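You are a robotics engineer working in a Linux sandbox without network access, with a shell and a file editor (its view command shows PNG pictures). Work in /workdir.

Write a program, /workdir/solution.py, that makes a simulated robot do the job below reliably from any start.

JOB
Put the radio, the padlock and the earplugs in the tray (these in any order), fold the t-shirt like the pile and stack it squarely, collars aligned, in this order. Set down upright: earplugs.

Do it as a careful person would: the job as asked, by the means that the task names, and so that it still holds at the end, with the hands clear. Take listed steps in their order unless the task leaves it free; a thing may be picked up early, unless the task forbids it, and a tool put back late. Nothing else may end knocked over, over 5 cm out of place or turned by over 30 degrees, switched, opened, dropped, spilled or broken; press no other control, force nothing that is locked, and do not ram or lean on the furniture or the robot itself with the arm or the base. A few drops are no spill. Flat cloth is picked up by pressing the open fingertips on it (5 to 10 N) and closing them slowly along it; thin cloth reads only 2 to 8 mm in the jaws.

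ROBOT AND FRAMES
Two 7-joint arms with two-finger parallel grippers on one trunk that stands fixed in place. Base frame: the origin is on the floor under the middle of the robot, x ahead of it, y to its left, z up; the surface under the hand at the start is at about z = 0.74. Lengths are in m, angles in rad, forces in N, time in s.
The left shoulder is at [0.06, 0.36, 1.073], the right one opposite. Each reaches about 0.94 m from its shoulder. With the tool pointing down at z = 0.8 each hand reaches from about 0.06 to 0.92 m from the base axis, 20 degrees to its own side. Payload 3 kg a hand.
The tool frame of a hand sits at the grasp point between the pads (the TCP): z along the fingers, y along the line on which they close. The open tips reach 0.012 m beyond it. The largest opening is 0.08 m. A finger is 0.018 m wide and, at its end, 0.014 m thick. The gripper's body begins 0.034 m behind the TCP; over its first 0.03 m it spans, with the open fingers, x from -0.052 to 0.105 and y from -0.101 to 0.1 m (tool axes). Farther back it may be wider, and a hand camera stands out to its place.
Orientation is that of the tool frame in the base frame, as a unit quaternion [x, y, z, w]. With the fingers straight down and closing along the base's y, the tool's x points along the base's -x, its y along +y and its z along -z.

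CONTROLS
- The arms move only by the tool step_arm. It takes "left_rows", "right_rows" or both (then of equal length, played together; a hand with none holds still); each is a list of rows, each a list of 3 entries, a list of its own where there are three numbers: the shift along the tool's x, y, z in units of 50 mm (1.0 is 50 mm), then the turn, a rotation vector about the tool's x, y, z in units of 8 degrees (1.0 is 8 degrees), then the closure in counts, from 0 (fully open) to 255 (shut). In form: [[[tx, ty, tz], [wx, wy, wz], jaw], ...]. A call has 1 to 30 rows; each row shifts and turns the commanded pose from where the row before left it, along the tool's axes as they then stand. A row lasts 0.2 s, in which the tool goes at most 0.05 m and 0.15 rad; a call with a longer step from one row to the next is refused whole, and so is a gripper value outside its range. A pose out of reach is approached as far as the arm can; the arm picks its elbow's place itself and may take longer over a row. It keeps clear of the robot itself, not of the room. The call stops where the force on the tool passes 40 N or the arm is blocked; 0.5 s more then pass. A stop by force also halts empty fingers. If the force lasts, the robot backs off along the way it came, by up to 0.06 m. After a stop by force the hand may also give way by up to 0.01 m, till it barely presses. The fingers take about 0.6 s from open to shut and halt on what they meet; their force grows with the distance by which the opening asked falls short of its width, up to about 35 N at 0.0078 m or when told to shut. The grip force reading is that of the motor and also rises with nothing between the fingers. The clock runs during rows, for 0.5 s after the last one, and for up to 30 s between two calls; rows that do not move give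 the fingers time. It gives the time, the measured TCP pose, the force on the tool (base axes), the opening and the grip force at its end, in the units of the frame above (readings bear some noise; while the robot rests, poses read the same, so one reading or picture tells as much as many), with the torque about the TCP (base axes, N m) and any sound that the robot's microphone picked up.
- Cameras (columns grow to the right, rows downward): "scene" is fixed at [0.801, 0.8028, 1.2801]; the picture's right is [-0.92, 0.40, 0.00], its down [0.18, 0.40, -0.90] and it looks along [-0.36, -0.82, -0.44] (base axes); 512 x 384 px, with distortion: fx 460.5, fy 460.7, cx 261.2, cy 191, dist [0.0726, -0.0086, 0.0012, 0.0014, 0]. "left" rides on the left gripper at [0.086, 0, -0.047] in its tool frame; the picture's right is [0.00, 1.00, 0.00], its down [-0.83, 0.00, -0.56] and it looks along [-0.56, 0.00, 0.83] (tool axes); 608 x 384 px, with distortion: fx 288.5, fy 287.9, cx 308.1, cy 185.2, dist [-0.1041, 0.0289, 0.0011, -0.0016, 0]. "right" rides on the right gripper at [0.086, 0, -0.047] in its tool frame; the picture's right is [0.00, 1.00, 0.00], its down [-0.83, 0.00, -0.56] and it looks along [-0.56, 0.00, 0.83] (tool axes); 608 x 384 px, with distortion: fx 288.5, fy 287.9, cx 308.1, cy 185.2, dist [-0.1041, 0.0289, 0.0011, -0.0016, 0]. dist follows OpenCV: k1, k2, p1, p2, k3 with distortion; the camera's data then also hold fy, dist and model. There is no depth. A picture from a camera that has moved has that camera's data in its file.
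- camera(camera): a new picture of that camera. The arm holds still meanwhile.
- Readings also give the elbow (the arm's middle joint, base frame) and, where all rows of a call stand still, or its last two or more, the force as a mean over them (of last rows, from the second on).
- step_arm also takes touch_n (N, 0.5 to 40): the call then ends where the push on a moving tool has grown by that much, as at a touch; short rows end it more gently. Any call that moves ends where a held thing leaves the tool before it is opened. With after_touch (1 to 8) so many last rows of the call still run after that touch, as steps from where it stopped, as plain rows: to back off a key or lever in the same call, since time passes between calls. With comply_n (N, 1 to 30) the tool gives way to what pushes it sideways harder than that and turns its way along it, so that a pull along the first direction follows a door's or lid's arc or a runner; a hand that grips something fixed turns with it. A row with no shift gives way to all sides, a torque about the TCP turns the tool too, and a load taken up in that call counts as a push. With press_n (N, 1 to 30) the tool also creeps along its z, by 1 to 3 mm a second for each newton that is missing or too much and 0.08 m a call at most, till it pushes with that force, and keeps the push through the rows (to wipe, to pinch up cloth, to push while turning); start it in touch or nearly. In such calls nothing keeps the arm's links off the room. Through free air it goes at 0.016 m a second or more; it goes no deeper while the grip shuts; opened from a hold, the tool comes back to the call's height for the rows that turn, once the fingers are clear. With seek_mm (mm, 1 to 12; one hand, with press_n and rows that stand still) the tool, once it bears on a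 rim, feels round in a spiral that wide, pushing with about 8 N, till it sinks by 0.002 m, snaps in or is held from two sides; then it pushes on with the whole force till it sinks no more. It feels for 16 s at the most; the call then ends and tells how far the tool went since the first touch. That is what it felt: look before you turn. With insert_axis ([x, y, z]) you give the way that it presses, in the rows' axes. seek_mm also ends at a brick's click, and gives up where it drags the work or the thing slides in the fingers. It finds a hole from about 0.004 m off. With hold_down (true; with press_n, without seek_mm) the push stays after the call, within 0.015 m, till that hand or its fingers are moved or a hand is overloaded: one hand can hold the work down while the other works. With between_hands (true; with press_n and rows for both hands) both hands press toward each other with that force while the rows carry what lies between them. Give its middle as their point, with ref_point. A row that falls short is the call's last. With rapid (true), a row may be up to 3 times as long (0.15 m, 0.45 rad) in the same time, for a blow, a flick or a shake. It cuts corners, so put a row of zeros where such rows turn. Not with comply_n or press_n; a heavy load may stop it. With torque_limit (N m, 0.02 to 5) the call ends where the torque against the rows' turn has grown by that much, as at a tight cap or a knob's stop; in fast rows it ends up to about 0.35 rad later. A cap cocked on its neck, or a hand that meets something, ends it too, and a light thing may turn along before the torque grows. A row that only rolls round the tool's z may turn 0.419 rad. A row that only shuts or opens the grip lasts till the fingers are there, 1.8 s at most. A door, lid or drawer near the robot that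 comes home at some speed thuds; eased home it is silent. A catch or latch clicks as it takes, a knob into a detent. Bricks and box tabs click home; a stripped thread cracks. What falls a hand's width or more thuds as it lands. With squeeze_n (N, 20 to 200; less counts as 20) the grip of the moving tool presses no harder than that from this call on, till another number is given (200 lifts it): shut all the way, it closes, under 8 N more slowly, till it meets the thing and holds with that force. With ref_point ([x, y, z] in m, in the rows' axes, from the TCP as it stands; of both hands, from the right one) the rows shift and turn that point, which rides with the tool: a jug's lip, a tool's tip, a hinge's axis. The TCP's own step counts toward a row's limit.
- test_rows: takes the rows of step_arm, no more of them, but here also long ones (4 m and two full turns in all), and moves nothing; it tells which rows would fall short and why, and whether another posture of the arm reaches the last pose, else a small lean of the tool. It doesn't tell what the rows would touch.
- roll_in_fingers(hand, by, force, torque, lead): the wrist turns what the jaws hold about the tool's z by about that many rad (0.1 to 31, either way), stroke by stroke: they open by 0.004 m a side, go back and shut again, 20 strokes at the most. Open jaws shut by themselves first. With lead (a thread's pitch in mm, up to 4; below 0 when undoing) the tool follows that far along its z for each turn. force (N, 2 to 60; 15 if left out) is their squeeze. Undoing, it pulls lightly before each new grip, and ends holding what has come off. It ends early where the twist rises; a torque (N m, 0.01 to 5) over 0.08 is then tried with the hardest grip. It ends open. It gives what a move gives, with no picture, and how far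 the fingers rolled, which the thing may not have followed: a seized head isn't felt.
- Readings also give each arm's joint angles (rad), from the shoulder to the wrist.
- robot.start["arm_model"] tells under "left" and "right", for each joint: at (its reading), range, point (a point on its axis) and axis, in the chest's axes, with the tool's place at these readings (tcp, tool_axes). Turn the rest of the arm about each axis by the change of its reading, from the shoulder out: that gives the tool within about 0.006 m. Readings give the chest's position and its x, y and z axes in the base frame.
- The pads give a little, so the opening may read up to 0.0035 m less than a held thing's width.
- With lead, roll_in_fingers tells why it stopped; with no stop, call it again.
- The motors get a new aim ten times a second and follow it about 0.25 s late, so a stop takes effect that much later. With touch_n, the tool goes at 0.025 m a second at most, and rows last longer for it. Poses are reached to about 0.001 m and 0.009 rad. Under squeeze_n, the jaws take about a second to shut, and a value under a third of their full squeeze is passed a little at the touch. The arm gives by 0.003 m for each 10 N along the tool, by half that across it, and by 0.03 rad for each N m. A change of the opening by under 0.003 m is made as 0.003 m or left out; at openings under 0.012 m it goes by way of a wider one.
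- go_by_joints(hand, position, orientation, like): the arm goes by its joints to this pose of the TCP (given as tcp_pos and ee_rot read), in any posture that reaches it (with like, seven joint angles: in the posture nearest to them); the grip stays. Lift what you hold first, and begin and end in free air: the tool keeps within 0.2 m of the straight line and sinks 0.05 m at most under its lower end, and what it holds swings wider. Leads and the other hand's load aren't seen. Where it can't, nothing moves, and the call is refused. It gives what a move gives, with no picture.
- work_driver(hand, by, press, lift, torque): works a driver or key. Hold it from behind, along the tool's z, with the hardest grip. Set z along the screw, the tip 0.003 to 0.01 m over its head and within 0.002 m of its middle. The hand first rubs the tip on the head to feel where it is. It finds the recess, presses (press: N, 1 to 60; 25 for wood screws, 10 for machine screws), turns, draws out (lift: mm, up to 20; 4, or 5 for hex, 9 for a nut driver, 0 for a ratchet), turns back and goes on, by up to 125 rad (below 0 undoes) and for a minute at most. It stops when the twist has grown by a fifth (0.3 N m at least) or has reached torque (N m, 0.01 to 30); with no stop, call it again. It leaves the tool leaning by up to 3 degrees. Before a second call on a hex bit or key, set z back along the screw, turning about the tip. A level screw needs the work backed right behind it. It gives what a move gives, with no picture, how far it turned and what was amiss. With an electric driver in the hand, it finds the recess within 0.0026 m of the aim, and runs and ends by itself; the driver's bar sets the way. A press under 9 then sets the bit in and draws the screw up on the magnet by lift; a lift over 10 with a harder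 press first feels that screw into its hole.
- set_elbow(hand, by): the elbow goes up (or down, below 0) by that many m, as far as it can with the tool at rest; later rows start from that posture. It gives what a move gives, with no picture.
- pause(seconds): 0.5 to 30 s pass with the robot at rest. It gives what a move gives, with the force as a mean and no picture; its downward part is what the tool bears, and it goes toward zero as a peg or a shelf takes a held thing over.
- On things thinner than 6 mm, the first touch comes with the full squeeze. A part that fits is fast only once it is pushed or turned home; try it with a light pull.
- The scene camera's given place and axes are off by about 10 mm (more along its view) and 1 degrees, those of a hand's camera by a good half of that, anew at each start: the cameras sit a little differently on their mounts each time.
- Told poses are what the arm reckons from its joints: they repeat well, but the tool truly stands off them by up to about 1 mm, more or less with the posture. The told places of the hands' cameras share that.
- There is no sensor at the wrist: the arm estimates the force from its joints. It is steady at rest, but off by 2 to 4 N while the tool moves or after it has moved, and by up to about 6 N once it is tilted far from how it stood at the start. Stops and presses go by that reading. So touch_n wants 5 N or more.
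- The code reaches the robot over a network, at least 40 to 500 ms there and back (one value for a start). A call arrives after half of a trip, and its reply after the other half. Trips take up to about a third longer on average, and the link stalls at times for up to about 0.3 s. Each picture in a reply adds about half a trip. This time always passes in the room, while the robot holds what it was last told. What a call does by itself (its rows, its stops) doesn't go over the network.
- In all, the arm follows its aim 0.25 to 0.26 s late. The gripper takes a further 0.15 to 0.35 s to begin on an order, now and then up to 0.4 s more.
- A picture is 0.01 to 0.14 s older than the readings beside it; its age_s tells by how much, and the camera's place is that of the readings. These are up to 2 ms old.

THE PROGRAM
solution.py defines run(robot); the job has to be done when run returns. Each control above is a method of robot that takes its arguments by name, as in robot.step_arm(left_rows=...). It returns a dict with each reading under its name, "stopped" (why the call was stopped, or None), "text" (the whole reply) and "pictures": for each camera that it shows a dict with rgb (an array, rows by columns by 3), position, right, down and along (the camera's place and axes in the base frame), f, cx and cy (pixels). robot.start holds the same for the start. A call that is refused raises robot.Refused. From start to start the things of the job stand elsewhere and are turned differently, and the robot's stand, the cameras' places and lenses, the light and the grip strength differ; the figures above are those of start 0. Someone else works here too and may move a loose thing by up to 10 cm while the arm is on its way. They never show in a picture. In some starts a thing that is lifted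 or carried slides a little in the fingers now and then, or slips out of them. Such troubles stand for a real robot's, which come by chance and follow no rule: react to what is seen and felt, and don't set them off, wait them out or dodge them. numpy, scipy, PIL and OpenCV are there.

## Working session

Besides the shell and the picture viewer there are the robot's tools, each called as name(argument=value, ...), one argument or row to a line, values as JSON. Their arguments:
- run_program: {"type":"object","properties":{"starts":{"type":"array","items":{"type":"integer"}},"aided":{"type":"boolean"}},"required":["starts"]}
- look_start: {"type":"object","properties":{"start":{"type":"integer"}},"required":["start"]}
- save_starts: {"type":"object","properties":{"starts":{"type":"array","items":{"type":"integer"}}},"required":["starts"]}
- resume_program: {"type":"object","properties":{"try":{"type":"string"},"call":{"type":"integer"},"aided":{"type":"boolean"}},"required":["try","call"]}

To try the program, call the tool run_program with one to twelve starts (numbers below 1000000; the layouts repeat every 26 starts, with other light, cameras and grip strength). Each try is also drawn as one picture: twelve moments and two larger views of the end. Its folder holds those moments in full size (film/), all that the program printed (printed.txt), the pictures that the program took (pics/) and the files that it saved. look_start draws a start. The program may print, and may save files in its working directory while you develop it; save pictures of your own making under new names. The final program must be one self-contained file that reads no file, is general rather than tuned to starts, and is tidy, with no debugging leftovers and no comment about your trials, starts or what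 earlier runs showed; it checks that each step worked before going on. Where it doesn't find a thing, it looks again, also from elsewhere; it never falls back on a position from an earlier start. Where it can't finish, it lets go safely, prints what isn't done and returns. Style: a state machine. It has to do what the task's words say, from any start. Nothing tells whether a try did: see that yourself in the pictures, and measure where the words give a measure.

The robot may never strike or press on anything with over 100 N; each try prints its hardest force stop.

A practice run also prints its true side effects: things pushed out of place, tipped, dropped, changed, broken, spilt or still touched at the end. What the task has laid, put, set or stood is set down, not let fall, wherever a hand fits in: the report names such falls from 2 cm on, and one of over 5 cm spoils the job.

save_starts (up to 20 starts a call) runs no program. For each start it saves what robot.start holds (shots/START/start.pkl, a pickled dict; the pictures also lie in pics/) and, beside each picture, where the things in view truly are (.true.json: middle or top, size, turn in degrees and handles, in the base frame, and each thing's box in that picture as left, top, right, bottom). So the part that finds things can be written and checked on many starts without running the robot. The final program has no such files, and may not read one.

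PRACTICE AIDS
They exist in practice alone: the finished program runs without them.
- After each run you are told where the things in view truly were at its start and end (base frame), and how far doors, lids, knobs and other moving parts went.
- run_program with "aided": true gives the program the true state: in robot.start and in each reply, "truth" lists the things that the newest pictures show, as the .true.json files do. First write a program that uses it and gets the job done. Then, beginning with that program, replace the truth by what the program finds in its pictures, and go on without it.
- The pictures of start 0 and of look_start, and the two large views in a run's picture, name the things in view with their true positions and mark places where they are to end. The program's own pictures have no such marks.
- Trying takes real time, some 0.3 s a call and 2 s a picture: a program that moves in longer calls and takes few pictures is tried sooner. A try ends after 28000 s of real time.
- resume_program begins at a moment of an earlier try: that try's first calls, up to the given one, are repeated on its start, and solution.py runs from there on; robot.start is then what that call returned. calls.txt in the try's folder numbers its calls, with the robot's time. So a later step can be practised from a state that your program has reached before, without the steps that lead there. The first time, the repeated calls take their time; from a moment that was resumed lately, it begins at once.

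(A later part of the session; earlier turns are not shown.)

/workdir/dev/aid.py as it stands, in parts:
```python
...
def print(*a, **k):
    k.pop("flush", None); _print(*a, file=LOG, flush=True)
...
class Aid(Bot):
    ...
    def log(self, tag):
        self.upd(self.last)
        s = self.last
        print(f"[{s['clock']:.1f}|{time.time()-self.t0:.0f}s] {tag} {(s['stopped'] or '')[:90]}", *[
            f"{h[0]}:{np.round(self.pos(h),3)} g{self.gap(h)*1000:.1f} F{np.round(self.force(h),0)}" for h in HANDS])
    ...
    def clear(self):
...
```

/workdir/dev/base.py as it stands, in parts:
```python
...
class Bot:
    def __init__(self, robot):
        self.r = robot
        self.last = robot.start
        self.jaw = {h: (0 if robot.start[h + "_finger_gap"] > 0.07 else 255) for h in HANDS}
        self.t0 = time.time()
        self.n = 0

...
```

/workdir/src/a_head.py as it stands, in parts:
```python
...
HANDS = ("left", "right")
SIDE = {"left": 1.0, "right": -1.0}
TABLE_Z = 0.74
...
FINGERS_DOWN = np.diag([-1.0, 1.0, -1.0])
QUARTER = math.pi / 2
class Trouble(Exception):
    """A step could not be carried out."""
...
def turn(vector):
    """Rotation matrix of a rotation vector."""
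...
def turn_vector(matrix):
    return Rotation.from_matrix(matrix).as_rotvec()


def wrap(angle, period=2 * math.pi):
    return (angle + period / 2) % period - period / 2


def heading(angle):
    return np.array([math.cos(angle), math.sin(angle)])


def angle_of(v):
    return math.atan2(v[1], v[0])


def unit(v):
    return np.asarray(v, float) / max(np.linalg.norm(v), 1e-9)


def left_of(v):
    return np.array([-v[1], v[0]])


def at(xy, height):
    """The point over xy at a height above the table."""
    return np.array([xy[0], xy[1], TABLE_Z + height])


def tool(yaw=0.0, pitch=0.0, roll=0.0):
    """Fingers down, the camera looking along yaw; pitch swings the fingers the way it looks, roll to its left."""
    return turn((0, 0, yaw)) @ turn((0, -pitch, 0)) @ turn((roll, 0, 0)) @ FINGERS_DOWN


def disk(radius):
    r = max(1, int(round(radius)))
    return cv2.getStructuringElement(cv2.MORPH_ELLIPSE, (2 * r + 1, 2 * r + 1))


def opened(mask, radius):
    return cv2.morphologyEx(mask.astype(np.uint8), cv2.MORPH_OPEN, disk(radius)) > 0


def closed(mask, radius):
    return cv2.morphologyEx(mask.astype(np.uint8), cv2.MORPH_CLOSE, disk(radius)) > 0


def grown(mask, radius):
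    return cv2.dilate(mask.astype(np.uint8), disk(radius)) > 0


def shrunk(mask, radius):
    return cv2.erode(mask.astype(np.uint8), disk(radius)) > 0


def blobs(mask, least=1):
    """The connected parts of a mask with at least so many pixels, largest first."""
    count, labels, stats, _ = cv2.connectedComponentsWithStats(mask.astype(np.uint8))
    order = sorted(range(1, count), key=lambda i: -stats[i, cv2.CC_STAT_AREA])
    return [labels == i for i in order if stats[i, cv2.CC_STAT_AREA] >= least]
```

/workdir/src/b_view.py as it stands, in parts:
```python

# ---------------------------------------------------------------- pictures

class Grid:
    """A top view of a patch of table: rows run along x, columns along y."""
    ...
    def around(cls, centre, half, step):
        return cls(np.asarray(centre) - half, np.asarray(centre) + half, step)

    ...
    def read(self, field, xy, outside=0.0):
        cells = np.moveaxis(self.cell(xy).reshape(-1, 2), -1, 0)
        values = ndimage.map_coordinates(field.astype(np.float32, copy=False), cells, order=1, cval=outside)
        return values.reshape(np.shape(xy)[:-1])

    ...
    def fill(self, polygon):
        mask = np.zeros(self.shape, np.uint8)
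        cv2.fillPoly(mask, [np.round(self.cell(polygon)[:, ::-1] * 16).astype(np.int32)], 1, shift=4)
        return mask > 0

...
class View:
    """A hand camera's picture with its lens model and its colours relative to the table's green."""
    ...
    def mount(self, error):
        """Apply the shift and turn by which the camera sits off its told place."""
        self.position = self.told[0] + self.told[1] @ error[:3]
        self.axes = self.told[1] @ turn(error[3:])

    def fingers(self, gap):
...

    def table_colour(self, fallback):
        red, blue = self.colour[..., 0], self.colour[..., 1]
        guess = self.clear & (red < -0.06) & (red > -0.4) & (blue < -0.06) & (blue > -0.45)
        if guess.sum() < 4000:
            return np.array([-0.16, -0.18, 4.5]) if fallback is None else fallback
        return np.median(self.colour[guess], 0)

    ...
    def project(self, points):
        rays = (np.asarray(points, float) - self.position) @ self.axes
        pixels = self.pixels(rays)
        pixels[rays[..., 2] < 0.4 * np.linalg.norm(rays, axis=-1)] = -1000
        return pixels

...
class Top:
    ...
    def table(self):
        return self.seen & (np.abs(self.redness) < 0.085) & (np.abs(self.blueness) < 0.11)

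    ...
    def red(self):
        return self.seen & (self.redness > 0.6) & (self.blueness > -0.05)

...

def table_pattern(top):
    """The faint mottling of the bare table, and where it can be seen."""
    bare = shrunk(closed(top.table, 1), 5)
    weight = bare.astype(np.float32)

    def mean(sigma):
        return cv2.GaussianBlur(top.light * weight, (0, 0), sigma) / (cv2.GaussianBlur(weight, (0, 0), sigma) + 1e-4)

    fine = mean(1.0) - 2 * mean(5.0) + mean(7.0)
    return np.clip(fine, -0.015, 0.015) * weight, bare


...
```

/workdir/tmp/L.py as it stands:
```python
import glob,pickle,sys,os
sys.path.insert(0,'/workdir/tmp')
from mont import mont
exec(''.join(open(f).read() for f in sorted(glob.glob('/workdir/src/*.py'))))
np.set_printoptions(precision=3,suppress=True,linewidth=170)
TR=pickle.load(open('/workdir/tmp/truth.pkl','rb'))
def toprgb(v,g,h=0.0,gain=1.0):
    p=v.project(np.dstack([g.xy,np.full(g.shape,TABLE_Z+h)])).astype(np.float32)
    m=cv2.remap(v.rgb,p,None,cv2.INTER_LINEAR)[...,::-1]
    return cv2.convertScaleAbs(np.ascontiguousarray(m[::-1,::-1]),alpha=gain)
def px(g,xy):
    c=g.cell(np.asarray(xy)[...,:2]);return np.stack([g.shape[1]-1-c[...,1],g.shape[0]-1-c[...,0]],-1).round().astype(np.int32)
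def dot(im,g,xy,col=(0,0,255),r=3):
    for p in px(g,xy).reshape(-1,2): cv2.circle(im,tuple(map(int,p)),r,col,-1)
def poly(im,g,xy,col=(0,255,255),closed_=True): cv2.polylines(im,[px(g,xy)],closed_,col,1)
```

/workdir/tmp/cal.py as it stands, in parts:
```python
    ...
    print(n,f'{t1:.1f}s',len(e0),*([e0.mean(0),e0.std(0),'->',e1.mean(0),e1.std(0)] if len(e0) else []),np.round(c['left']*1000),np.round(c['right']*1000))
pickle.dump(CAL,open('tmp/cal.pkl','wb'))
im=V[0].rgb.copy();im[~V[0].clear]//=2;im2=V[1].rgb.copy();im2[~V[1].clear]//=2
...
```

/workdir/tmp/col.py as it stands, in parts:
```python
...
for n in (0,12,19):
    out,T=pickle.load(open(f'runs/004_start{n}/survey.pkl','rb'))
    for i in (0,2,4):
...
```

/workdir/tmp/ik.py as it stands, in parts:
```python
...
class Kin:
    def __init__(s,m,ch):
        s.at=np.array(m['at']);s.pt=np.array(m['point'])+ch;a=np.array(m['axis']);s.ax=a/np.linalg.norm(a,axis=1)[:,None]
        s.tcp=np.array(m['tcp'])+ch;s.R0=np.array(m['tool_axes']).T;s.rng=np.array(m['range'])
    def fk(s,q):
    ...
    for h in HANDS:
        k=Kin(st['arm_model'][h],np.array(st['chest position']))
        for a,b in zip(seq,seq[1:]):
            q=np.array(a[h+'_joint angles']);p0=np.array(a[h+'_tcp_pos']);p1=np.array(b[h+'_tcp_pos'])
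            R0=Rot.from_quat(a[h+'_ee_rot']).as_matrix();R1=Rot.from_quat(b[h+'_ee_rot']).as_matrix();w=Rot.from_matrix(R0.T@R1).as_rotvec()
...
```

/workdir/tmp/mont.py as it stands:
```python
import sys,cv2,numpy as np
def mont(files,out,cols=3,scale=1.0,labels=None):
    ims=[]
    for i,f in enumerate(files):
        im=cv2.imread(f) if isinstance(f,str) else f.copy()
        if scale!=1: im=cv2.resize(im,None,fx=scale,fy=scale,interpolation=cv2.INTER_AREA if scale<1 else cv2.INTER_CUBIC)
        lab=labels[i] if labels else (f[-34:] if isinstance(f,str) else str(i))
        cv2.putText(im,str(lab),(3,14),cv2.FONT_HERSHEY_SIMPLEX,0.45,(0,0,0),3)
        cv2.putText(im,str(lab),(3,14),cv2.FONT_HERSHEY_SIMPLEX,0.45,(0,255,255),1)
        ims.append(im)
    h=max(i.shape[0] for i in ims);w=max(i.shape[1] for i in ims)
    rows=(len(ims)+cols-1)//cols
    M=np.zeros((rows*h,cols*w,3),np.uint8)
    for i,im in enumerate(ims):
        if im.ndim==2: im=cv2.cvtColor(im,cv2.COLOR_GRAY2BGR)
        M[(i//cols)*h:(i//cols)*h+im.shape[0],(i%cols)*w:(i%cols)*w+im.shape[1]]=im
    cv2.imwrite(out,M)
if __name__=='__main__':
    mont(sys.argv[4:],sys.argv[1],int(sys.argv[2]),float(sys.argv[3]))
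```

View /workdir/tmp/a.png

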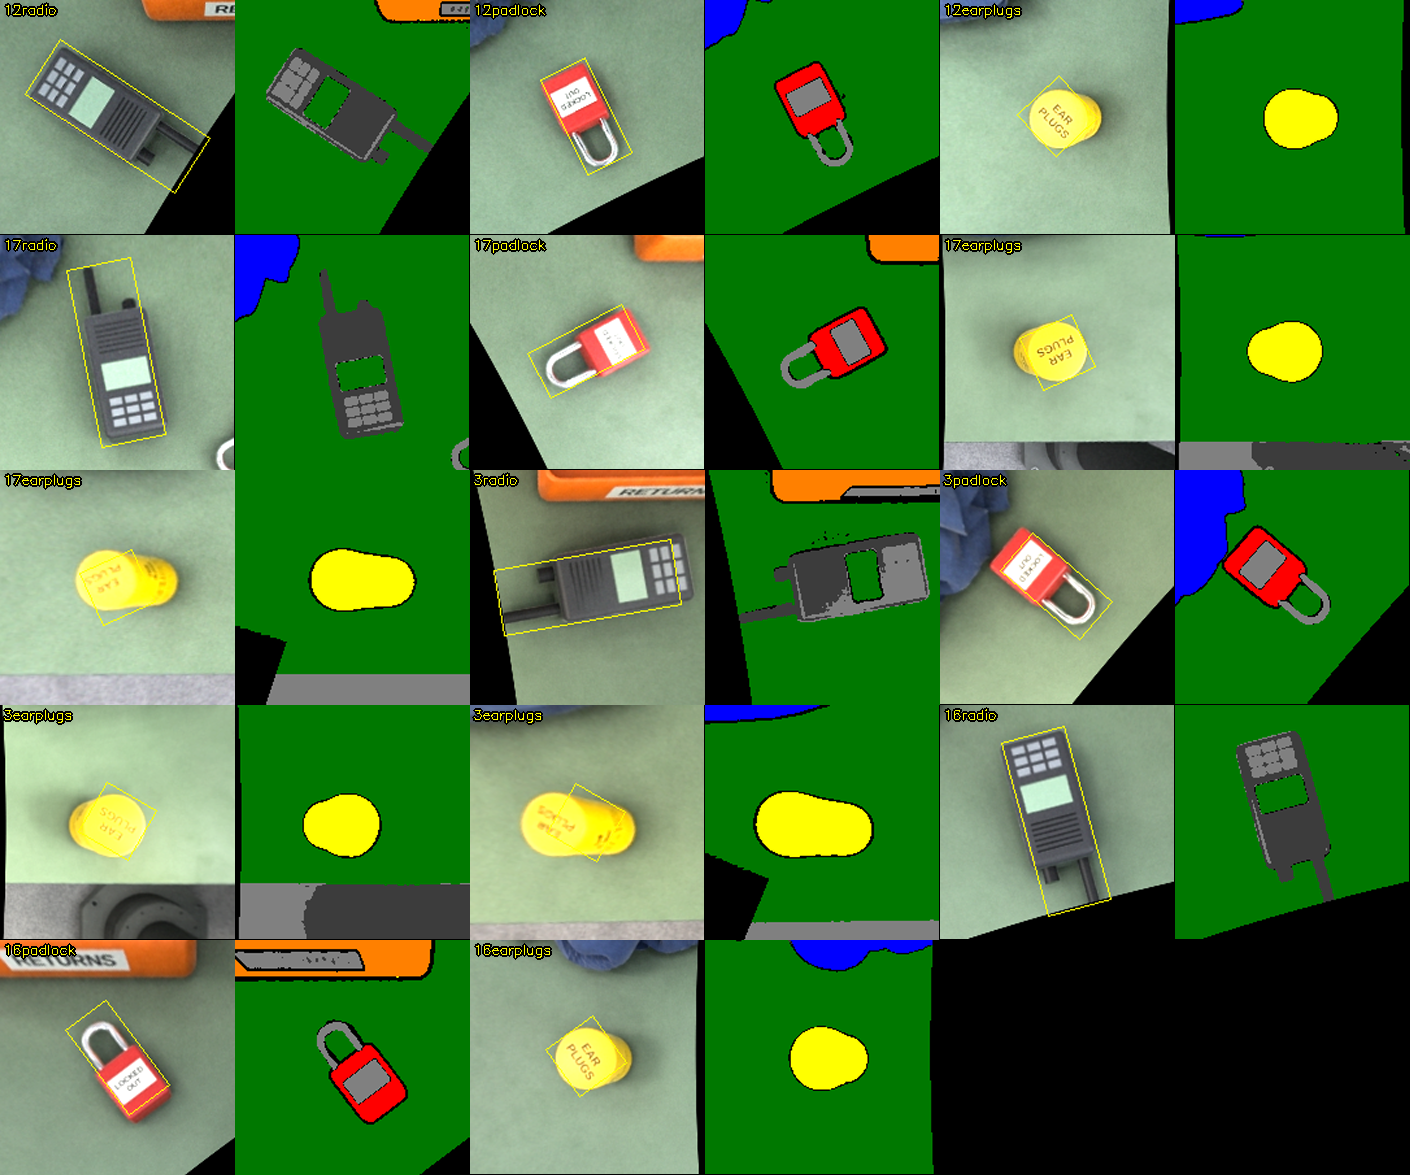

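```bash
cd /workdir && python3 - <<'E'
s=open('src/a_head.py').read()
old=s[s.index('def at(xy, height):'):s.index('def disk(radius):')]
new='''def at(xy, height):
    """The point over xy at a height above the table."""
    return np.array([xy[0], xy[1], TABLE_Z + height])


def pose(xy, height, yaw=0.0, pitch=0.0, roll=0.0):
    """Fingers down, the camera looking along yaw; pitch swings the fingers the way it looks, roll to its left."""
    return np.array([xy[0], xy[1], TABLE_Z + height, yaw, pitch, roll])


def raised(p, height):
    """The same pose at another height above the table."""
    return np.r_[p[:2], TABLE_Z + height, p[3:]]


def tool_axes(p):
    return turn((0, 0, p[3])) @ turn((p[5], -p[4], 0)) @ FINGERS_DOWN


def rectangle(centre, angle, half):
    along = heading(angle)
    return np.array([centre + i * half[0] * along + j * half[1] * left_of(along)
                     for i, j in ((1, 1), (-1, 1), (-1, -1), (1, -1))])


'''
s=s.replace(old,new)
s=s.replace('''def blobs(mask''','''def filled(mask):
    return ndimage.binary_fill_holes(mask)


def blobs(mask''')
open('src/a_head.py','w').write(s)
E
cat > src/c_arm.py <<'E'


# ---------------------------------------------------------------- arms

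class Arm:
    """One arm's kinematics, to foresee whether it reaches a pose and where its links will pass."""

    SPAN = 0.68
    HAND_BALLS = np.array([(x, y, -0.05, 0.017) for x in (-0.017, 0.017) for y in (-0.086, 0.086)]
                          + [(0, y, -0.08, 0.032) for y in (-0.07, 0.07)]
                          + [(0.085, y, -0.055, 0.022) for y in (-0.03, 0.03)]
                          + [(-0.025, 0, -0.062, 0.028), (0.05, 0, -0.125, 0.04), (0, 0, -0.14, 0.055),
                             (0, 0, -0.207, 0.062), (0, 0, -0.255, 0.05)])

    def __init__(self, model, chest, chest_axes):
        chest, chest_axes = np.array(chest), np.array(chest_axes)
        self.zero, self.limits = np.array(model["at"]), np.array(model["range"])
        self.points = chest + np.array(model["point"]) @ chest_axes
        self.axes = np.array([unit(a) for a in np.array(model["axis"]) @ chest_axes])
        self.tcp = chest + np.array(model["tcp"]) @ chest_axes
        self.tool = (np.array(model["tool_axes"]) @ chest_axes).T
        self.shoulder = self.points[1]
        self.cross = np.array([np.cross(np.eye(3), a) for a in self.axes])

    def forward(self, joints):
        """The TCP, the tool's axes, and a point on and the direction of each joint's axis."""
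        angles = (joints - self.zero)[:, None, None]
        turns = np.eye(3) + np.sin(angles) * self.cross + (1 - np.cos(angles)) * (self.cross @ self.cross)
        rotation, shift = np.eye(3), np.zeros(3)
        points, axes = np.empty((7, 3)), np.empty((7, 3))
        for i in range(7):
            points[i], axes[i] = rotation @ self.points[i] + shift, rotation @ self.axes[i]
            rotation = rotation @ turns[i]
            shift = points[i] - rotation @ self.points[i]
        return rotation @ self.tcp + shift, rotation @ self.tool, points, axes

    def advance(self, joints, goal):
        """The joints after the least motion to a near pose and the balls that then wrap the arm, or None."""
        axes_wanted = tool_axes(goal)
        for _ in range(5):
            tcp, tool, points, axes = self.forward(joints)
            spin = axes_wanted @ tool.T
            error = np.r_[goal[:3] - tcp, 0.5 * (spin - spin.T)[[2, 0, 1], [1, 2, 0]]]
            if np.abs(error).max() < 0.002:
                break
            jacobian = np.r_[np.cross(axes, tcp - points).T, axes.T]
            joints = joints + jacobian.T @ np.linalg.solve(jacobian @ jacobian.T + 1e-4 * np.eye(6), error)
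        else:
            return None
        if (joints < self.limits[:, 0] + 0.03).any() or (joints > self.limits[:, 1] - 0.03).any():
            return None
        elbow, wrist = points[3], points[5]
        links = [(*elbow - 0.04 * axes[3], 0.07), (*elbow + 0.04 * axes[3], 0.07), (*(2 * elbow + wrist) / 3, 0.075),
                 (*wrist, 0.065), (*wrist - 0.075 * axes[5], 0.056), (*(elbow + 2 * wrist) / 3 - 0.07 * axes[5], 0.05)]
        hand = np.c_[tcp + self.HAND_BALLS[:, :3] @ tool.T, self.HAND_BALLS[:, 3]]
        return joints, np.r_[hand, links]

    def span(self, p):
        """How far the wrist's centre is from the shoulder in a pose."""
        along = tool_axes(p)[:, 2]
        flange = p[:3] - 0.207 * along - self.shoulder
        return math.hypot(flange @ along, np.linalg.norm(flange - (flange @ along) * along) - 0.088)

    def leaned(self, p):
        """The pose with the fingers swung outward by as little as brings it within reach."""
        if self.span(p) <= self.SPAN:
            return p
        outward = np.r_[0, 0, 0, 0, heading(angle_of(p[:2] - self.shoulder[:2]) - p[3])]
        low, high = 0.0, 1.25
        for _ in range(9):
            middle = (low + high) / 2
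            low, high = (low, middle) if self.span(p + middle * outward) <= self.SPAN else (middle, high)
        return p + high * outward

    def yaws(self, xy, yaw, period=2 * math.pi):
        """All yaws equal to this one up to the period that the last joint can take over xy."""
        bearing = angle_of(np.asarray(xy) - self.shoulder[:2])
        low, high = np.sort(self.limits[6] * self.axes[6, 2] / abs(self.axes[6, 2])) + bearing
        first = low + 0.1 + (yaw - low - 0.1) % period
        return list(np.arange(first, high - 0.1, period))


class Body:
    """Both arms: their readings, their moves and their cameras."""

    def __init__(self, robot):
        self.robot, self.reply = robot, robot.start
        start = robot.start
        self.arms = {h: Arm(start["arm_model"][h], start["chest position"], start["chest axes"]) for h in HANDS}
        self.jaws = {h: self.counts(self.gap(h)) for h in HANDS}
        self.yaw = dict.fromkeys(HANDS, 0.0)
        self.mounts = {h: np.zeros(6) for h in HANDS}
        self.greens = dict.fromkeys(HANDS)
        self.walls = []

    @staticmethod
    def counts(opening):
        return int(np.clip(round(255 * (1 - opening / 0.08)), 0, 255))

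    def gap(self, hand):
        return self.reply[hand + "_finger_gap"]

    def joints(self, hand):
        return np.array(self.reply[hand + "_joint angles"], float)

    def axes(self, hand):
        return Rotation.from_quat(self.reply[hand + "_ee_rot"]).as_matrix()

    def pose(self, hand):
        axes = self.axes(hand)
        lean = unit(axes[:2, 2]) * math.acos(np.clip(-axes[2, 2], -1, 1))
        yaw = angle_of((turn((lean[1], -lean[0], 0)).T @ axes @ FINGERS_DOWN)[:, 0])
        yaw = self.yaw[hand] + wrap(yaw - self.yaw[hand])
        return np.r_[self.reply[hand + "_tcp_pos"], yaw, lean @ heading(yaw), lean @ left_of(heading(yaw))]

    def look(self, hand):
        picture = self.robot.camera(camera=hand)["pictures"][hand]
        view = View(picture, hand, self.gap(hand), self.greens[hand])
        view.mount(self.mounts[hand])
        self.greens[hand] = view.green
        return view

    def sample(self, paths, shift, spin, lean=True, starts=None):
        """Cut the hands' paths, which have equally many waypoints, into common steps no longer than given."""
        hands = list(paths)
        corners = np.array([[(starts or {}).get(h, self.pose(h)), *paths[h]] for h in hands]).swapaxes(0, 1)

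        def cost(a, b):
            gap = b - a
            return max(np.linalg.norm(gap[:, :3], axis=1).max() / shift, np.linalg.norm(gap[:, 3:], axis=1).max() / spin)

        def fitted(poses):
            return np.array([self.arms[h].leaned(p) for h, p in zip(hands, poses)]) if lean else poses

        steps, last = [], corners[0]
        for goal in corners[1:]:
            first, goal = last, fitted(goal)
            count = max(1, math.ceil(cost(first, goal) - 1e-6))
            for share in np.arange(1, count + 1) / count:
                here = fitted(first + (goal - first) * share)
                parts = max(1, math.ceil(cost(last, here) - 1e-6))
                steps += [last + (here - last) * i / parts for i in range(1, parts + 1)]
                last = here
        return {h: [s[i] for s in steps] for i, h in enumerate(hands)}

    def foresee(self, hand, path, start=None, lean=True, solids=()):
        """The least room left to walls and solids along a path, and the pose and joints at its end."""
        first, joints = start or (self.pose(hand), self.joints(hand))
        room, steps = 1.0, self.sample({hand: path}, 0.05, 0.25, lean, {hand: first})[hand]
        for step in steps:
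            reached = self.arms[hand].advance(joints, step)
            if reached is None:
                return -1.0, None
            joints, balls = reached
            bottoms = balls[:, 2] - balls[:, 3] - TABLE_Z
            room = min(room, bottoms.min() + 0.01)
            for normal, offset in self.walls:
                trim = np.where(balls[:, 2] + balls[:, 3] > TABLE_Z + 0.1, 0.03, 0.0)
                room = min(room, (balls[:, :2] @ normal - offset - balls[:, 3] - trim).min())
            for solid in solids:
                beside = solid.distance(balls[:, :2]) - balls[:, 3]
                room = min(room, np.maximum(beside, bottoms - solid.height + 0.01).min())
        return room, (steps[-1], joints)

    def play(self, steps, jaws, **options):
        """Send the steps as rows; tell whether the hands got to the last one."""
        count = len(next(iter(steps.values())))
        for first in range(0, count, 30):
            rows = {}
            for hand, poses in steps.items():
                place, axes = self.pose(hand)[:3], self.axes(hand)
                rows[hand + "_rows"] = []
                for p, jaw in zip(poses[first:first + 30], jaws[hand][first:]):
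                    shift, spin = axes.T @ (p[:3] - place), turn_vector(axes.T @ tool_axes(p))
                    rows[hand + "_rows"].append([(shift / 0.05).tolist(), (spin / math.radians(8)).tolist(), int(jaw)])
                    place, axes, self.jaws[hand] = p[:3], tool_axes(p), int(jaw)
            before = {h: self.joints(h)[6] for h in steps}
            self.reply = self.robot.step_arm(**rows, **options)
            for hand in steps:
                self.yaw[hand] += (self.joints(hand)[6] - before[hand]) * self.arms[hand].axes[6, 2]
                self.yaw[hand] = self.pose(hand)[3]
            ends = {h: poses[:first + 30][-1] for h, poses in steps.items()}
            if self.reply["stopped"] or any(np.linalg.norm(self.pose(h)[:3] - p[:3]) > 0.007
                                            or abs(self.pose(h)[3] - p[3]) > 0.06 for h, p in ends.items()):
                return False
        return True

    def move(self, paths, speed=0.22, spin=0.68, opening=None, lean=True, **options):
        """Move the hands along their waypoints together; tell whether they arrived."""
        steps = self.sample(paths, 0.2 * speed, 0.2 * spin, lean)
        if speed > 0.22 or spin > 0.68:
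            options["rapid"] = True
        jaws = {h: [self.jaws[h] if opening is None else self.counts(opening)] * len(steps[h]) for h in steps}
        return self.play(steps, jaws, **options)

    def travel(self, paths, **options):
        """A move through free air, which has to arrive."""
        if not self.move(paths, **options):
            raise Trouble(f"the arm did not get there ({self.reply['stopped'] or 'out of reach'})")

    def grip(self, openings, rows=1, **options):
        self.jaws.update({h: self.counts(width) for h, width in openings.items()})
        still = {h + "_rows": [[[0, 0, 0], [0, 0, 0], self.jaws[h]]] * rows for h in openings}
        self.reply = self.robot.step_arm(**still, **options)
E
cat > src/d_scene.py <<'E'


# ---------------------------------------------------------------- the table and the solid things on it

class Table:
    """The table's near edge, its bare top and the walls that bound it."""

    def __init__(self, views, shoulders):
        self.grid = grid = Grid((-0.1, -1.1), (1.5, 1.3), 0.005)
        green, seen = np.zeros((2,) + grid.shape, bool)
        for view in views:
            top = view.top(grid)
            steep = np.linalg.norm(grid.xy - view.position[:2], axis=-1) < 2.6 * (view.position[2] - TABLE_Z)
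            green |= opened(top.table, 2) & steep
            seen |= top.seen & steep
        parts = blobs(closed(green, 3), 4000)
        if not parts:
            raise Trouble("no table in view")
        outline = grid.outline(parts[0])
        border = outline[grid.read(shrunk(seen, 4), outline) > 0.5]
        angle = max(np.radians(np.arange(0, 90, 0.25)),
                    key=lambda a: sum(self.side(outline, border, a + k * QUARTER)[2] for k in range(4)))
        sides = [self.side(outline, border, angle + k * QUARTER) for k in range(4)]
        self.inward, self.edge, _ = max(sides, key=lambda s: s[1])
        self.left = left_of(self.inward)
        self.walls = [(normal, offset) for normal, offset, length in sides
                      if length * grid.step > 0.1 and min(s[:2] @ normal for s in shoulders) > offset + 0.1]
        self.top = grid.fill(cv2.convexHull(outline.astype(np.float32))[:, 0])

    @staticmethod
    def side(outline, border, angle):
        """The inward normal of the table's side at an angle, its offset, and on how many points it rests."""
        normal = heading(angle)
        depths = border @ normal
        depths = depths[depths < (outline @ normal).min() + 0.03]
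        if len(depths) == 0:
            return normal, (outline @ normal).min(), 0
        middle = np.median(depths)
        return normal, middle - 0.002, np.exp(-0.5 * ((depths - middle) / 0.004) ** 2).sum()

    @property
    def yaw(self):
        return angle_of(self.inward)

    def place(self, deep, across):
        """The point so deep in from the near edge and so far to the left."""
        return (self.edge + deep) * self.inward + across * self.left

    def deep(self, xy):
        return np.asarray(xy)[..., :2] @ self.inward - self.edge

    def across(self, xy):
        return np.asarray(xy)[..., :2] @ self.left

    def covers(self, grid):
        return self.grid.read(shrunk(self.top, 1), grid.xy) > 0.5


class Solid:
    """A box on the table: its middle, the angle of its long axis, its half sizes and its height."""

    def __init__(self, centre, angle, half, height):
        self.centre, self.angle, self.half, self.height = np.array(centre, float), angle, np.array(half), height

    @property
    def along(self):
        return heading(self.angle)

    @property
    def corners(self):
        return rectangle(self.centre, self.angle, self.half)

    def local(self, xy):
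        return (np.asarray(xy) - self.centre) @ np.array([self.along, left_of(self.along)]).T

    def point(self, ahead, left):
        return self.centre + ahead * self.along + left * left_of(self.along)

    def distance(self, xy):
        """Signed distance from the outline, positive outside."""
        beyond = np.abs(self.local(xy)) - self.half
        return np.linalg.norm(np.maximum(beyond, 0), axis=-1) + np.minimum(beyond.max(-1), 0)

    def fitted(self, grid, evidence, free=False):
        """This box shifted and turned, and resized if free, to cover the most positive evidence."""
        near = (np.abs(self.distance(grid.xy)) < 0.025) & (evidence != 0)
        points, weights = grid.xy[near], evidence[near]

        def box(x):
            grow = 0.01 * x[3:] if free else 0
            return Solid(self.centre + 0.01 * x[:2], self.angle + 0.01 * x[2] / self.half.max(),
                         self.half + grow, self.height)

        def loss(x):
            trial = box(x)
            return -weights @ np.prod(1 + np.tanh((trial.half - np.abs(trial.local(points))) / 0.003), -1)

        size = 5 if free else 3
        simplex = np.r_[np.zeros((1, size)), 0.4 * np.eye(size)]
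        return box(minimize(loss, simplex[0], method="Nelder-Mead",
                            options={"initial_simplex": simplex, "xatol": 0.02, "fatol": 1e9}).x)


def footprint(views, grid, heights, colour, background=None):
    """Evidence for where a thing of one colour stands: 1 inside, -1 outside, 0 where nothing shows."""
    inside, outside = np.zeros((2,) + grid.shape)
    for view in views:
        tops = [view.top(grid, h) for h in heights]
        masks = [filled(closed(colour(t), 0.004 / grid.step)) for t in tops]
        inside += np.all(masks, 0)
        outside += np.any([(t.seen if background is None else background(t)) & ~m for t, m in zip(tops, masks)], 0)
    return np.sign(inside - 1.5 * outside)


def box_around(grid, mask, height):
    centre, sides, degrees = cv2.minAreaRect(grid.xy[mask].astype(np.float32))
    angle = math.radians(degrees) + (QUARTER if sides[1] > sides[0] else 0)
    return Solid(centre, angle, np.sort(sides)[::-1] / 2, height)


class Kind:
    """What is known of a thing beforehand: its body's half sizes, its height, its colour and what juts from it."""

    def __init__(self, name, half, height, colour, tail=0.0, slot=(0, 0), grasp=0.016):
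        self.name, self.half, self.height, self.colour = name, np.array(half), height, colour
        self.tail, self.slot, self.grasp = tail, slot, grasp

    def find(self, views, table, near=None, radius=0.16, floor=0.0):
        """The thing's body as a box that points toward its tail, or None."""
        grid = (Grid((0.1, -1.0), (1.25, 1.1), 0.003) if near is None else Grid.around(near, radius, 0.0015))
        heights = (floor + 0.2 * self.height, floor + 0.85 * self.height)
        evidence = footprint(views, grid, heights, self.colour)
        area = 4 * self.half.prod()
        boxes = []
        for part in blobs(opened((evidence > 0) & table.covers(grid), 0.008 / grid.step), 0.4 * area / grid.step ** 2):
            box = box_around(grid, part, self.height)
            boxes.append((np.abs(np.log(box.half / self.half)).sum() + 1 - grid.area(part) / (4 * box.half.prod()), box))
        if not boxes or min(b[0] for b in boxes) > 0.8:
            return None
        box = min(boxes, key=lambda b: b[0])[1]
        if not self.tail:
            return Solid(box.centre, 0.0, self.half, self.height)
        metal = footprint(views, grid, [floor + 0.5 * self.height], lambda t: t.grey)
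        options = []
        for quarter in range(4):
            body = Solid(box.centre, box.angle + quarter * QUARTER, self.half, self.height)
            if quarter % 2 == 0 or self.half[0] < 1.5 * self.half[1]:
                ahead, left = np.moveaxis(body.local(grid.xy), -1, 0)
                zone = (np.abs(ahead - self.half[0] - 0.016) < 0.011) & (np.abs(left) < self.half[1])
                options.append((np.mean(metal[zone] > 0) + 0.05 * np.mean(metal[zone] == 0), body))
        return max(options, key=lambda o: o[0])[1].fitted(grid, evidence)

    def whole(self, body):
        """The box round the body and its tail."""
        return Solid(body.point(self.tail / 2, 0), body.angle, self.half + (self.tail / 2, 0), self.height)


ITEMS = (Kind("radio", (0.049, 0.025), 0.03, lambda t: t.grey & (t.light < -0.15), tail=0.04, slot=(-0.04, 0.0)),
         Kind("padlock", (0.024, 0.019), 0.02, lambda t: t.red, tail=0.033, slot=(0.04, -0.04), grasp=0.015),
         Kind("earplugs", (0.022, 0.022), 0.045, lambda t: t.yellow, slot=(0.035, 0.045), grasp=0.028))
TRAY_HEIGHT, TRAY_FLOOR, TRAY_WALL = 0.04, 0.004, 0.004


def find_tray(views, known=None):
    """The tray's outer box; where it is known already, its size is kept."""
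    grid = Grid((0.1, -1.0), (1.25, 1.1), 0.003) if known is None else Grid.around(known.centre, 0.26, 0.002)
    evidence = footprint(views, grid, (0.01, TRAY_HEIGHT - 0.002), lambda t: t.orange, lambda t: t.table)
    parts = blobs(opened(evidence > 0, 0.004 / grid.step), 0.008 / grid.step ** 2)
    if not parts:
        return None
    box = box_around(grid, parts[0], TRAY_HEIGHT)
    if known is None:
        return box.fitted(grid, evidence, free=True)
    turned = known.angle + wrap(box.angle - known.angle, QUARTER)
    trials = [guess.fitted(grid, evidence) for guess in (known, Solid(box.centre, turned, known.half, TRAY_HEIGHT))]
    return max(trials, key=lambda t: evidence[t.distance(grid.xy) < 0].sum())
E
cat > tmp/t.py <<'E'
from L import *
import time
CAL=pickle.load(open('tmp/cal.pkl','rb'))
for n in (0,1,5,6,9,12,15,17,18,19,21,25):
    out,T=pickle.load(open(f'runs/004_start{n}/survey.pkl','rb'))
    V=[View(p,h) for h,p,r in out]
    for v in V: v.mount(CAL[n][v.hand])
    t0=time.time()
    tb=Table([v for v in V if v.hand=='left'],[np.array([0.06,0.36]),np.array([0.06,-0.36])]);t1=time.time()
    print(n,'edge %.3f yaw %.1f'%(tb.edge,math.degrees(tb.yaw)),[(np.round(a,2).tolist(),round(b,3)) for a,b in tb.walls],'%.1fs'%(t1-t0))
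    tr=find_tray(V);T=TR[n]
    s='   tray %s %.1f %s'%((tr.centre-T['tray']['centre'][:2])*1000,math.degrees(wrap(tr.angle-math.radians(T['tray']['yaw']+90),math.pi)),tr.half)
    for k in ITEMS:
        b=k.find(V,tb)
        if b is None: s+=' | %s NONE'%k.name;continue
        w=k.whole(b);t=T[k.name]
        s+=' | %s %s %.0f'%(k.name,((w.centre-t['centre'][:2])*1000).round(),math.degrees(wrap(w.angle-math.radians(t['yaw']+90))))
    print(s,'%.1fs'%(time.time()-t1))
E
PYTHONPATH=$PYTHONPATH:tmp python3 tmp/t.py
```

```text
0 edge 0.438 yaw 0.0 [([0.0, 1.0], np.float64(-0.582)), ([-1.0, 0.0], np.float64(-1.237))] 0.2s
   tray [-0.776  2.823] -0.1 [0.107 0.1  ] | radio NONE | padlock NONE | earplugs [-2.  1.] 118 2.5s
1 edge 0.389 yaw -0.2 [([0.0, 1.0], np.float64(-0.632)), ([-1.0, 0.0], np.float64(-1.186))] 0.1s
   tray [ 0.981 -0.25 ] -0.2 [0.108 0.101] | radio NONE | padlock NONE | earplugs [-0. -0.] -6 2.4s
5 edge 0.391 yaw 0.2 [([-0.0, 1.0], np.float64(-0.541)), ([-1.0, -0.0], np.float64(-1.188))] 0.1s
   tray [1.247 0.053] -0.0 [0.108 0.101] | radio NONE | padlock NONE | earplugs [-1. -0.] -93 2.4s
6 edge 0.387 yaw -0.2 [([0.0, 1.0], np.float64(-0.533)), ([-1.0, 0.0], np.float64(-1.181))] 0.1s
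   tray [-2.155  1.099] -0.3 [0.107 0.1  ] | radio NONE | padlock NONE | earplugs [-0. -2.] -9 2.3s
9 edge 0.388 yaw 0.0 [([-1.0, 0.0], np.float64(-1.187)), ([-0.0, -1.0], np.float64(-1.057))] 0.1s
   tray [-0.307  5.559] 0.1 [0.107 0.102] | radio NONE | padlock NONE | earplugs [-3.  2.] -139 2.2s
12 edge 0.243 yaw 0.0 [([0.0, 1.0], np.float64(-0.582)), ([-1.0, 0.0], np.float64(-1.037))] 0.1s
   tray [2.639 0.643] 0.3 [0.107 0.1  ] | radio [23. 32.] -180 | padlock NONE | earplugs [ 1. -1.] 46 2.5s
15 edge 0.438 yaw 0.0 [([0.0, 1.0], np.float64(-0.537)), ([-1.0, 0.0], np.float64(-1.237))] 0.1s
   tray [ 0.781 -0.736] 0.2 [0.109 0.097] | radio NONE | padlock NONE | earplugs [-2. -1.] 14 2.3s
17 edge 0.238 yaw 0.0 [([0.0, 1.0], np.float64(-0.587)), ([-1.0, 0.0], np.float64(-1.037))] 0.1s
   tray [1.576 1.569] 0.4 [0.108 0.099] | radio NONE | padlock NONE | earplugs [-1.  1.] 156 2.2s
18 edge 0.488 yaw 0.0 [([0.0, 1.0], np.float64(-0.687)), ([-1.0, 0.0], np.float64(-1.287)), ([-0.0, -1.0], np.float64(-1.207))] 0.1s
   tray [0.258 0.194] 0.2 [0.108 0.102] | radio NONE | padlock NONE | earplugs [-2.  0.] -9 2.2s
19 edge 0.491 yaw 0.2 [([-0.0, 1.0], np.float64(-0.541)), ([-1.0, -0.0], np.float64(-1.288))] 0.1s
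   tray [0.227 1.458] 0.0 [0.109 0.1  ] | radio NONE | padlock NONE | earplugs [0. 1.] -155 2.2s
21 edge 0.489 yaw 45.2 [([-0.71, 0.7], np.float64(-0.642)), ([-0.7, -0.71], np.float64(-1.29))] 0.1s
   tray [0.573 1.678] 0.2 [0.109 0.1  ] | radio NONE | padlock NONE | earplugs [-0. -2.] -126 2.2s
25 edge 0.288 yaw 0.0 [([-1.0, 0.0], np.float64(-1.087)), ([-0.0, -1.0], np.float64(-1.157))] 0.1s
   tray [1.793 1.025] 0.2 [0.108 0.102] | radio NONE | padlock NONE | earplugs [-0. -0.] 167 2.3s
```

```bash
cd /workdir && cat > tmp/t.py <<'E'
from L import *
CAL=pickle.load(open('tmp/cal.pkl','rb'))
ims=[];labs=[]
for n in (0,9):
    out,T=pickle.load(open(f'runs/004_start{n}/survey.pkl','rb'))
    V=[View(p,h) for h,p,r in out]
    for v in V: v.mount(CAL[n][v.hand])
    g=Grid((0.3,-0.9),(0.9,0.0),0.003)
    for v in V:
        ims.append(toprgb(v,g,0.02,1.5));labs.append(f'{n}{v.hand}')
    for v in V:
        tp=v.top(g,0.02);m=np.zeros(g.shape+(3,),np.uint8)
        for k,c in(('table',(0,120,0)),('grey',(128,128,128)),('blue',(255,0,0)),('red',(0,0,255)),('orange',(0,128,255)),('yellow',(0,255,255))): m[getattr(tp,k)]=c
        m[tp.grey&(tp.light<-0.15)]=(60,60,60)
        ims.append(m[::-1,::-1].copy());labs.append('')
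mont(ims,'tmp/a.png',6,1.0,labs)
E
PYTHONPATH=$PYTHONPATH:tmp python3 tmp/t.py
```

```text
(no output)
```

View /workdir/tmp/a.png

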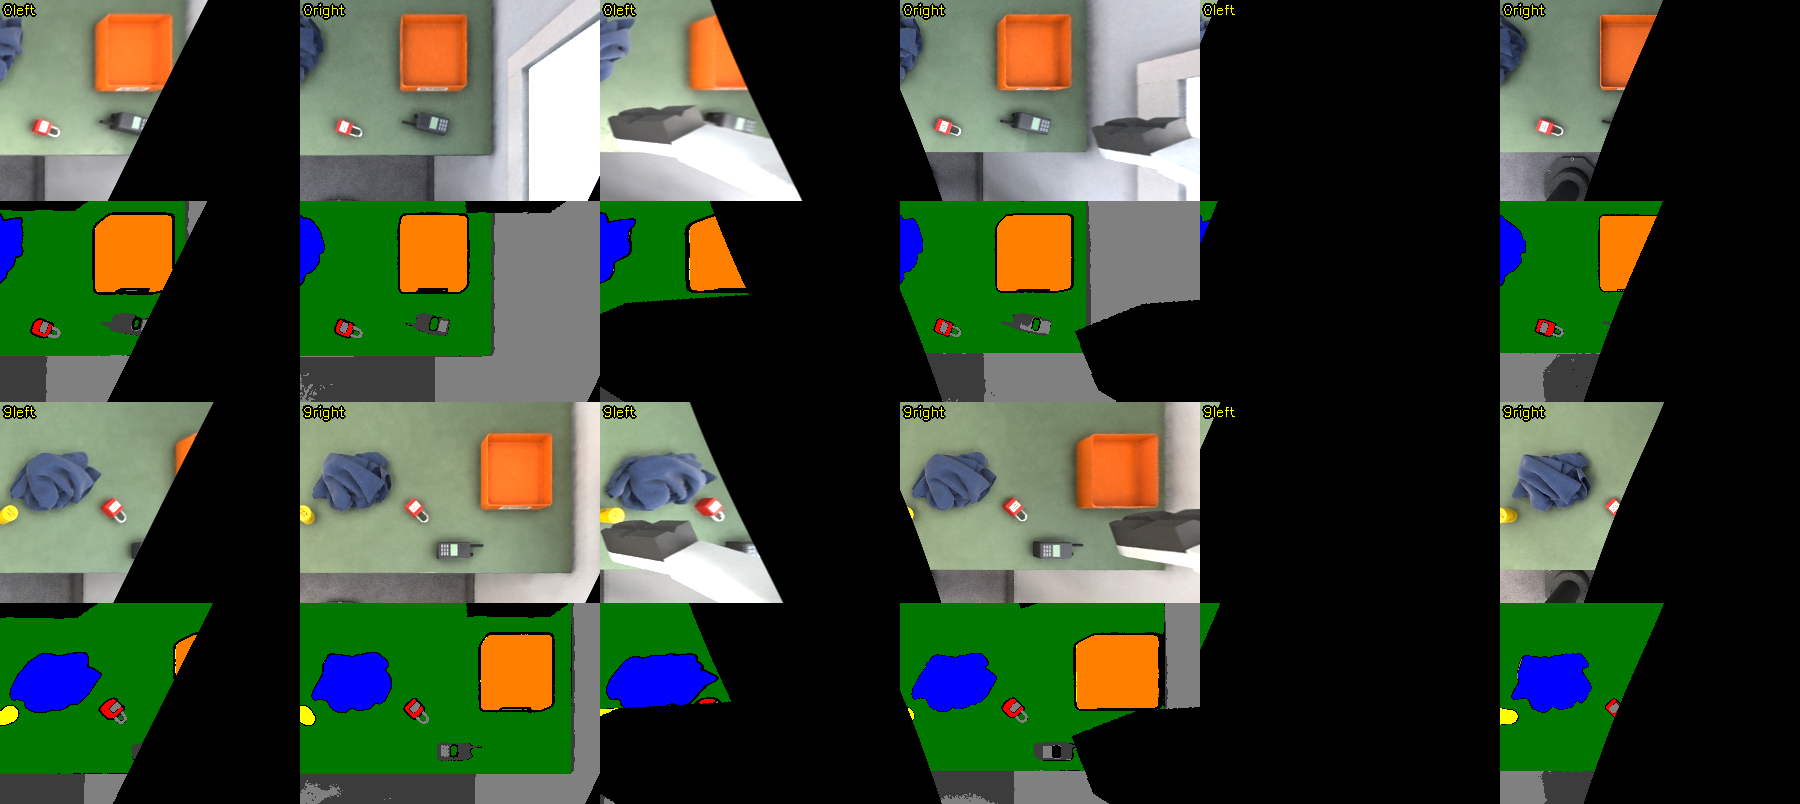

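```bash
cd /workdir && python3 - <<'E'
s=open('src/b_view.py').read()
s=s.replace('''    def table_colour(self, fallback):''','''    def hide(self, balls):
        """Mark what lies behind these balls (x, y, z, radius) as not seen."""
        mask = np.zeros(self.clear.shape, np.uint8)
        for ball in balls:
            sight = unit(ball[:3] - self.position)
            side = unit(np.cross(sight, self.axes[:, 1]))
            ring = [ball[:3] + ball[3] * turn(a * sight) @ side for a in np.arange(12) * math.pi / 6]
            pixels = self.project(ring)
            pixels = pixels[pixels[:, 0] != -1000]
            if len(pixels) > 2:
                cv2.fillConvexPoly(mask, cv2.convexHull(pixels.astype(np.int32)), 1)
        self.clear &= mask == 0

    def table_colour(self, fallback):''')
s=s.replace('''def table_pattern(top):''','''def radio_mask(top):
    vivid = grown(top.blue | top.orange | top.red | top.yellow, 2)
    plain = filled(closed(top.seen & ~top.table & ~vivid, 0.003 / top.grid.step))
    return plain & grown(opened(top.grey & (top.light < -0.25), 0.004 / top.grid.step), 0.07 / top.grid.step)


def padlock_mask(top):
    return filled(closed(top.red, 0.013 / top.grid.step))


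def earplugs_mask(top):
    return filled(closed(top.yellow, 0.004 / top.grid.step))


def tray_mask(top):
    return filled(closed(top.orange, 0.004 / top.grid.step))


def table_pattern(top):''')
s=s.replace("self.seen & (self.redness > 0.6) & (self.blueness > -0.05)","self.seen & (self.redness > 0.48) & (self.blueness > -0.05)")
open('src/b_view.py','w').write(s)
s=open('src/a_head.py').read()
s=s.replace('''def grown(mask, radius):
    return cv2.dilate(mask.astype(np.uint8), disk(radius)) > 0
''','''def grown(mask, radius):
    return cv2.distanceTransform((~mask).astype(np.uint8), cv2.DIST_L2, 5) <= radius + 0.01
''').replace('''    return cv2.erode(mask.astype(np.uint8), disk(radius)) > 0
''','''    return ~grown(~mask, radius)
''').replace('''    return ndimage.binary_fill_holes(mask)
''','''    outlines, _ = cv2.findContours(mask.astype(np.uint8), cv2.RETR_EXTERNAL, cv2.CHAIN_APPROX_SIMPLE)
    return cv2.drawContours(np.zeros(mask.shape, np.uint8), outlines, -1, 1, cv2.FILLED) > 0
''')
open('src/a_head.py','w').write(s)
s=open('src/d_scene.py').read()
s=s.replace("masks = [filled(closed(colour(t), 0.004 / grid.step)) for t in tops]","masks = [colour(t) for t in tops]")
s=s.replace(", tail=0.0, slot=(0, 0), grasp=0.016):",", tail=0.0, grasp=0.016):").replace("self.tail, self.slot, self.grasp = tail, slot, grasp","self.tail, self.grasp = tail, grasp")
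old=s[s.index('ITEMS = ('):s.index('TRAY_HEIGHT, ')]
s=s.replace(old,'''ITEMS = (Kind("radio", (0.049, 0.025), 0.03, radio_mask, tail=0.04),
         Kind("padlock", (0.024, 0.019), 0.02, padlock_mask, tail=0.033),
         Kind("earplugs", (0.022, 0.022), 0.045, earplugs_mask, grasp=0.028))
''').replace("lambda t: t.orange, lambda t: t.table)","tray_mask, lambda t: t.table)")
open('src/d_scene.py','w').write(s)
s=open('src/c_arm.py').read()
old=s[s.index("        elbow, wrist = points[3], points[5]"):s.index("    def span(self, p):")]
s=s.replace(old,'''        return joints, self.balls(tcp, tool, points, axes)

    def balls(self, tcp, tool, points, axes):
        """Balls (x, y, z, radius) that wrap the hand, the forearm and the elbow."""
        elbow, wrist = points[3], points[5]
        links = [(*elbow - 0.04 * axes[3], 0.07), (*elbow + 0.04 * axes[3], 0.07), (*(2 * elbow + wrist) / 3, 0.075),
                 (*wrist, 0.065), (*wrist - 0.075 * axes[5], 0.056), (*(elbow + 2 * wrist) / 3 - 0.07 * axes[5], 0.05)]
        return np.r_[np.c_[tcp + self.HAND_BALLS[:, :3] @ tool.T, self.HAND_BALLS[:, 3]], links]

''')
old=s[s.index("    def look(self, hand):"):s.index("    def sample(")]
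s=s.replace(old,'''    def balls(self, hand):
        """Balls round the arm as it stands, with one for the fingers."""
        arm = self.arms[hand]
        return np.r_[arm.balls(*arm.forward(self.joints(hand))), [(*self.pose(hand)[:3], 0.02 + self.gap(hand) / 2)]]

    def view(self, picture, hand):
        view = View(picture, hand, self.gap(hand), self.greens[hand])
        view.mount(self.mounts[hand])
        view.hide(self.balls(OTHER[hand]) + (0, 0, 0, 0.015))
        self.greens[hand] = view.green
        return view

    def look(self, hand):
        return self.view(self.robot.camera(camera=hand)["pictures"][hand], hand)

''')
s=s.replace("bottoms.min() + 0.01)","bottoms.min() + 0.003)").replace("bottoms - solid.height + 0.01)","bottoms - solid.height + 0.007)")
open('src/c_arm.py','w').write(s)
s=open('src/a_head.py').read()
s=s.replace('SIDE = {','OTHER = {"left": "right", "right": "left"}\nSIDE = {')
open('src/a_head.py','w').write(s)
E
cat > tmp/t.py <<'E'
from L import *
import time
CAL=pickle.load(open('tmp/cal.pkl','rb'))
for n in (0,1,5,6,9,12,15,17,18,19,21,25):
    out,T=pickle.load(open(f'runs/004_start{n}/survey.pkl','rb'))
    V=[View(p,h) for h,p,r in out]
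    for v in V: v.mount(CAL[n][v.hand])
    t0=time.time()
    tb=Table(V,[np.array([0.06,0.36]),np.array([0.06,-0.36])]);t1=time.time()
    print(n,'edge %.3f yaw %.1f'%(tb.edge,math.degrees(tb.yaw)),[(np.round(a,2).tolist(),round(float(b),3)) for a,b in tb.walls],'%.1fs'%(t1-t0))
    tr=find_tray(V);T=TR[n]
    s='   tray %s %.1f %s'%((tr.centre-T['tray']['centre'][:2])*1000,math.degrees(wrap(tr.angle-math.radians(T['tray']['yaw']+90),math.pi)),tr.half)
    for k in ITEMS:
        b=k.find(V,tb)
        if b is None: s+=' | %s NONE'%k.name;continue
        w=k.whole(b);t=T[k.name]
        s+=' | %s %s %.0f'%(k.name,((w.centre-t['centre'][:2])*1000).round(),math.degrees(wrap(w.angle-math.radians(t['yaw']+90))))
    print(s,'%.1fs'%(time.time()-t1))
E
PYTHONPATH=$PYTHONPATH:tmp python3 tmp/t.py
```

```text
0 edge 0.438 yaw 0.0 [([0.0, 1.0], -0.587), ([-1.0, 0.0], -1.232)] 0.2s
   tray [-0.776  2.823] -0.1 [0.107 0.1  ] | radio [0. 1.] 0 | padlock [-1.  3.] 0 | earplugs [-2.  1.] 118 2.5s
1 edge 0.389 yaw -0.2 [([0.0, 1.0], -0.634), ([-1.0, 0.0], -1.187)] 0.2s
   tray [ 0.981 -0.25 ] -0.2 [0.108 0.101] | radio [ 1. -2.] -0 | padlock [-1. -1.] -0 | earplugs [-0. -0.] -6 2.3s
5 edge 0.388 yaw 0.0 [([0.0, 1.0], -0.537), ([-1.0, 0.0], -1.187)] 0.2s
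   tray [1.247 0.053] -0.0 [0.108 0.101] | radio [378. 991.] 61 | padlock [ 0. -2.] 0 | earplugs [-1. -0.] -93 2.2s
6 edge 0.388 yaw 0.0 [([0.0, 1.0], -0.537), ([-1.0, 0.0], -1.182)] 0.2s
   tray [-2.155  1.099] -0.3 [0.107 0.1  ] | radio [-2. -0.] -0 | padlock [-3.  0.] 1 | earplugs [-0. -2.] -9 2.3s
9 edge 0.388 yaw 0.0 [([0.0, 1.0], -0.832), ([-1.0, 0.0], -1.187), ([-0.0, -1.0], -1.057)] 0.1s
   tray [-0.307  5.559] 0.1 [0.107 0.102] | radio [-1. 40.] -179 | padlock [-0.  4.] -1 | earplugs [-3.  2.] -139 2.4s
12 edge 0.243 yaw 0.2 [([-0.0, 1.0], -0.589), ([-1.0, -0.0], -1.04)] 0.2s
   tray [2.639 0.643] 0.3 [0.107 0.1  ] | radio [ 2. -2.] -0 | padlock [ 3. -1.] 1 | earplugs [ 1. -1.] 46 2.4s
15 edge 0.438 yaw 0.0 [([0.0, 1.0], -0.537), ([-1.0, 0.0], -1.237)] 0.2s
   tray [ 0.781 -0.736] 0.2 [0.109 0.097] | radio NONE | padlock [-2.  1.] 2 | earplugs [-2. -1.] 14 2.1s
17 edge 0.241 yaw 0.2 [([-0.0, 1.0], -0.59), ([-1.0, -0.0], -1.038)] 0.2s
   tray [1.576 1.569] 0.4 [0.108 0.099] | radio NONE | padlock [ 2. -0.] 1 | earplugs [-1.  1.] 156 2.1s
18 edge 0.488 yaw 0.0 [([0.0, 1.0], -0.687), ([-1.0, 0.0], -1.287), ([-0.0, -1.0], -1.207)] 0.2s
   tray [0.258 0.194] 0.2 [0.108 0.102] | radio NONE | padlock [-2.  1.] 0 | earplugs [-2.  0.] -9 2.3s
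19 edge 0.488 yaw 0.0 [([0.0, 1.0], -0.537), ([-1.0, 0.0], -1.287)] 0.2s
   tray [0.227 1.458] 0.0 [0.109 0.1  ] | radio NONE | padlock [-2. -1.] 1 | earplugs [0. 1.] -155 2.1s
21 edge 0.485 yaw 45.2 [([-0.71, 0.7], -0.644), ([-0.7, -0.71], -1.29)] 0.2s
   tray [0.573 1.678] 0.2 [0.109 0.1  ] | radio NONE | padlock [-1.  1.] 0 | earplugs [-0. -2.] -126 2.2s
25 edge 0.288 yaw 0.0 [([0.0, 1.0], -0.737), ([-1.0, 0.0], -1.087), ([-0.0, -1.0], -1.157)] 0.2s
   tray [1.793 1.025] 0.2 [0.108 0.102] | radio [ 511. 1341.] -132 | padlock [ 1. -3.] -2 | earplugs [-0. -0.] 167 2.4s
```

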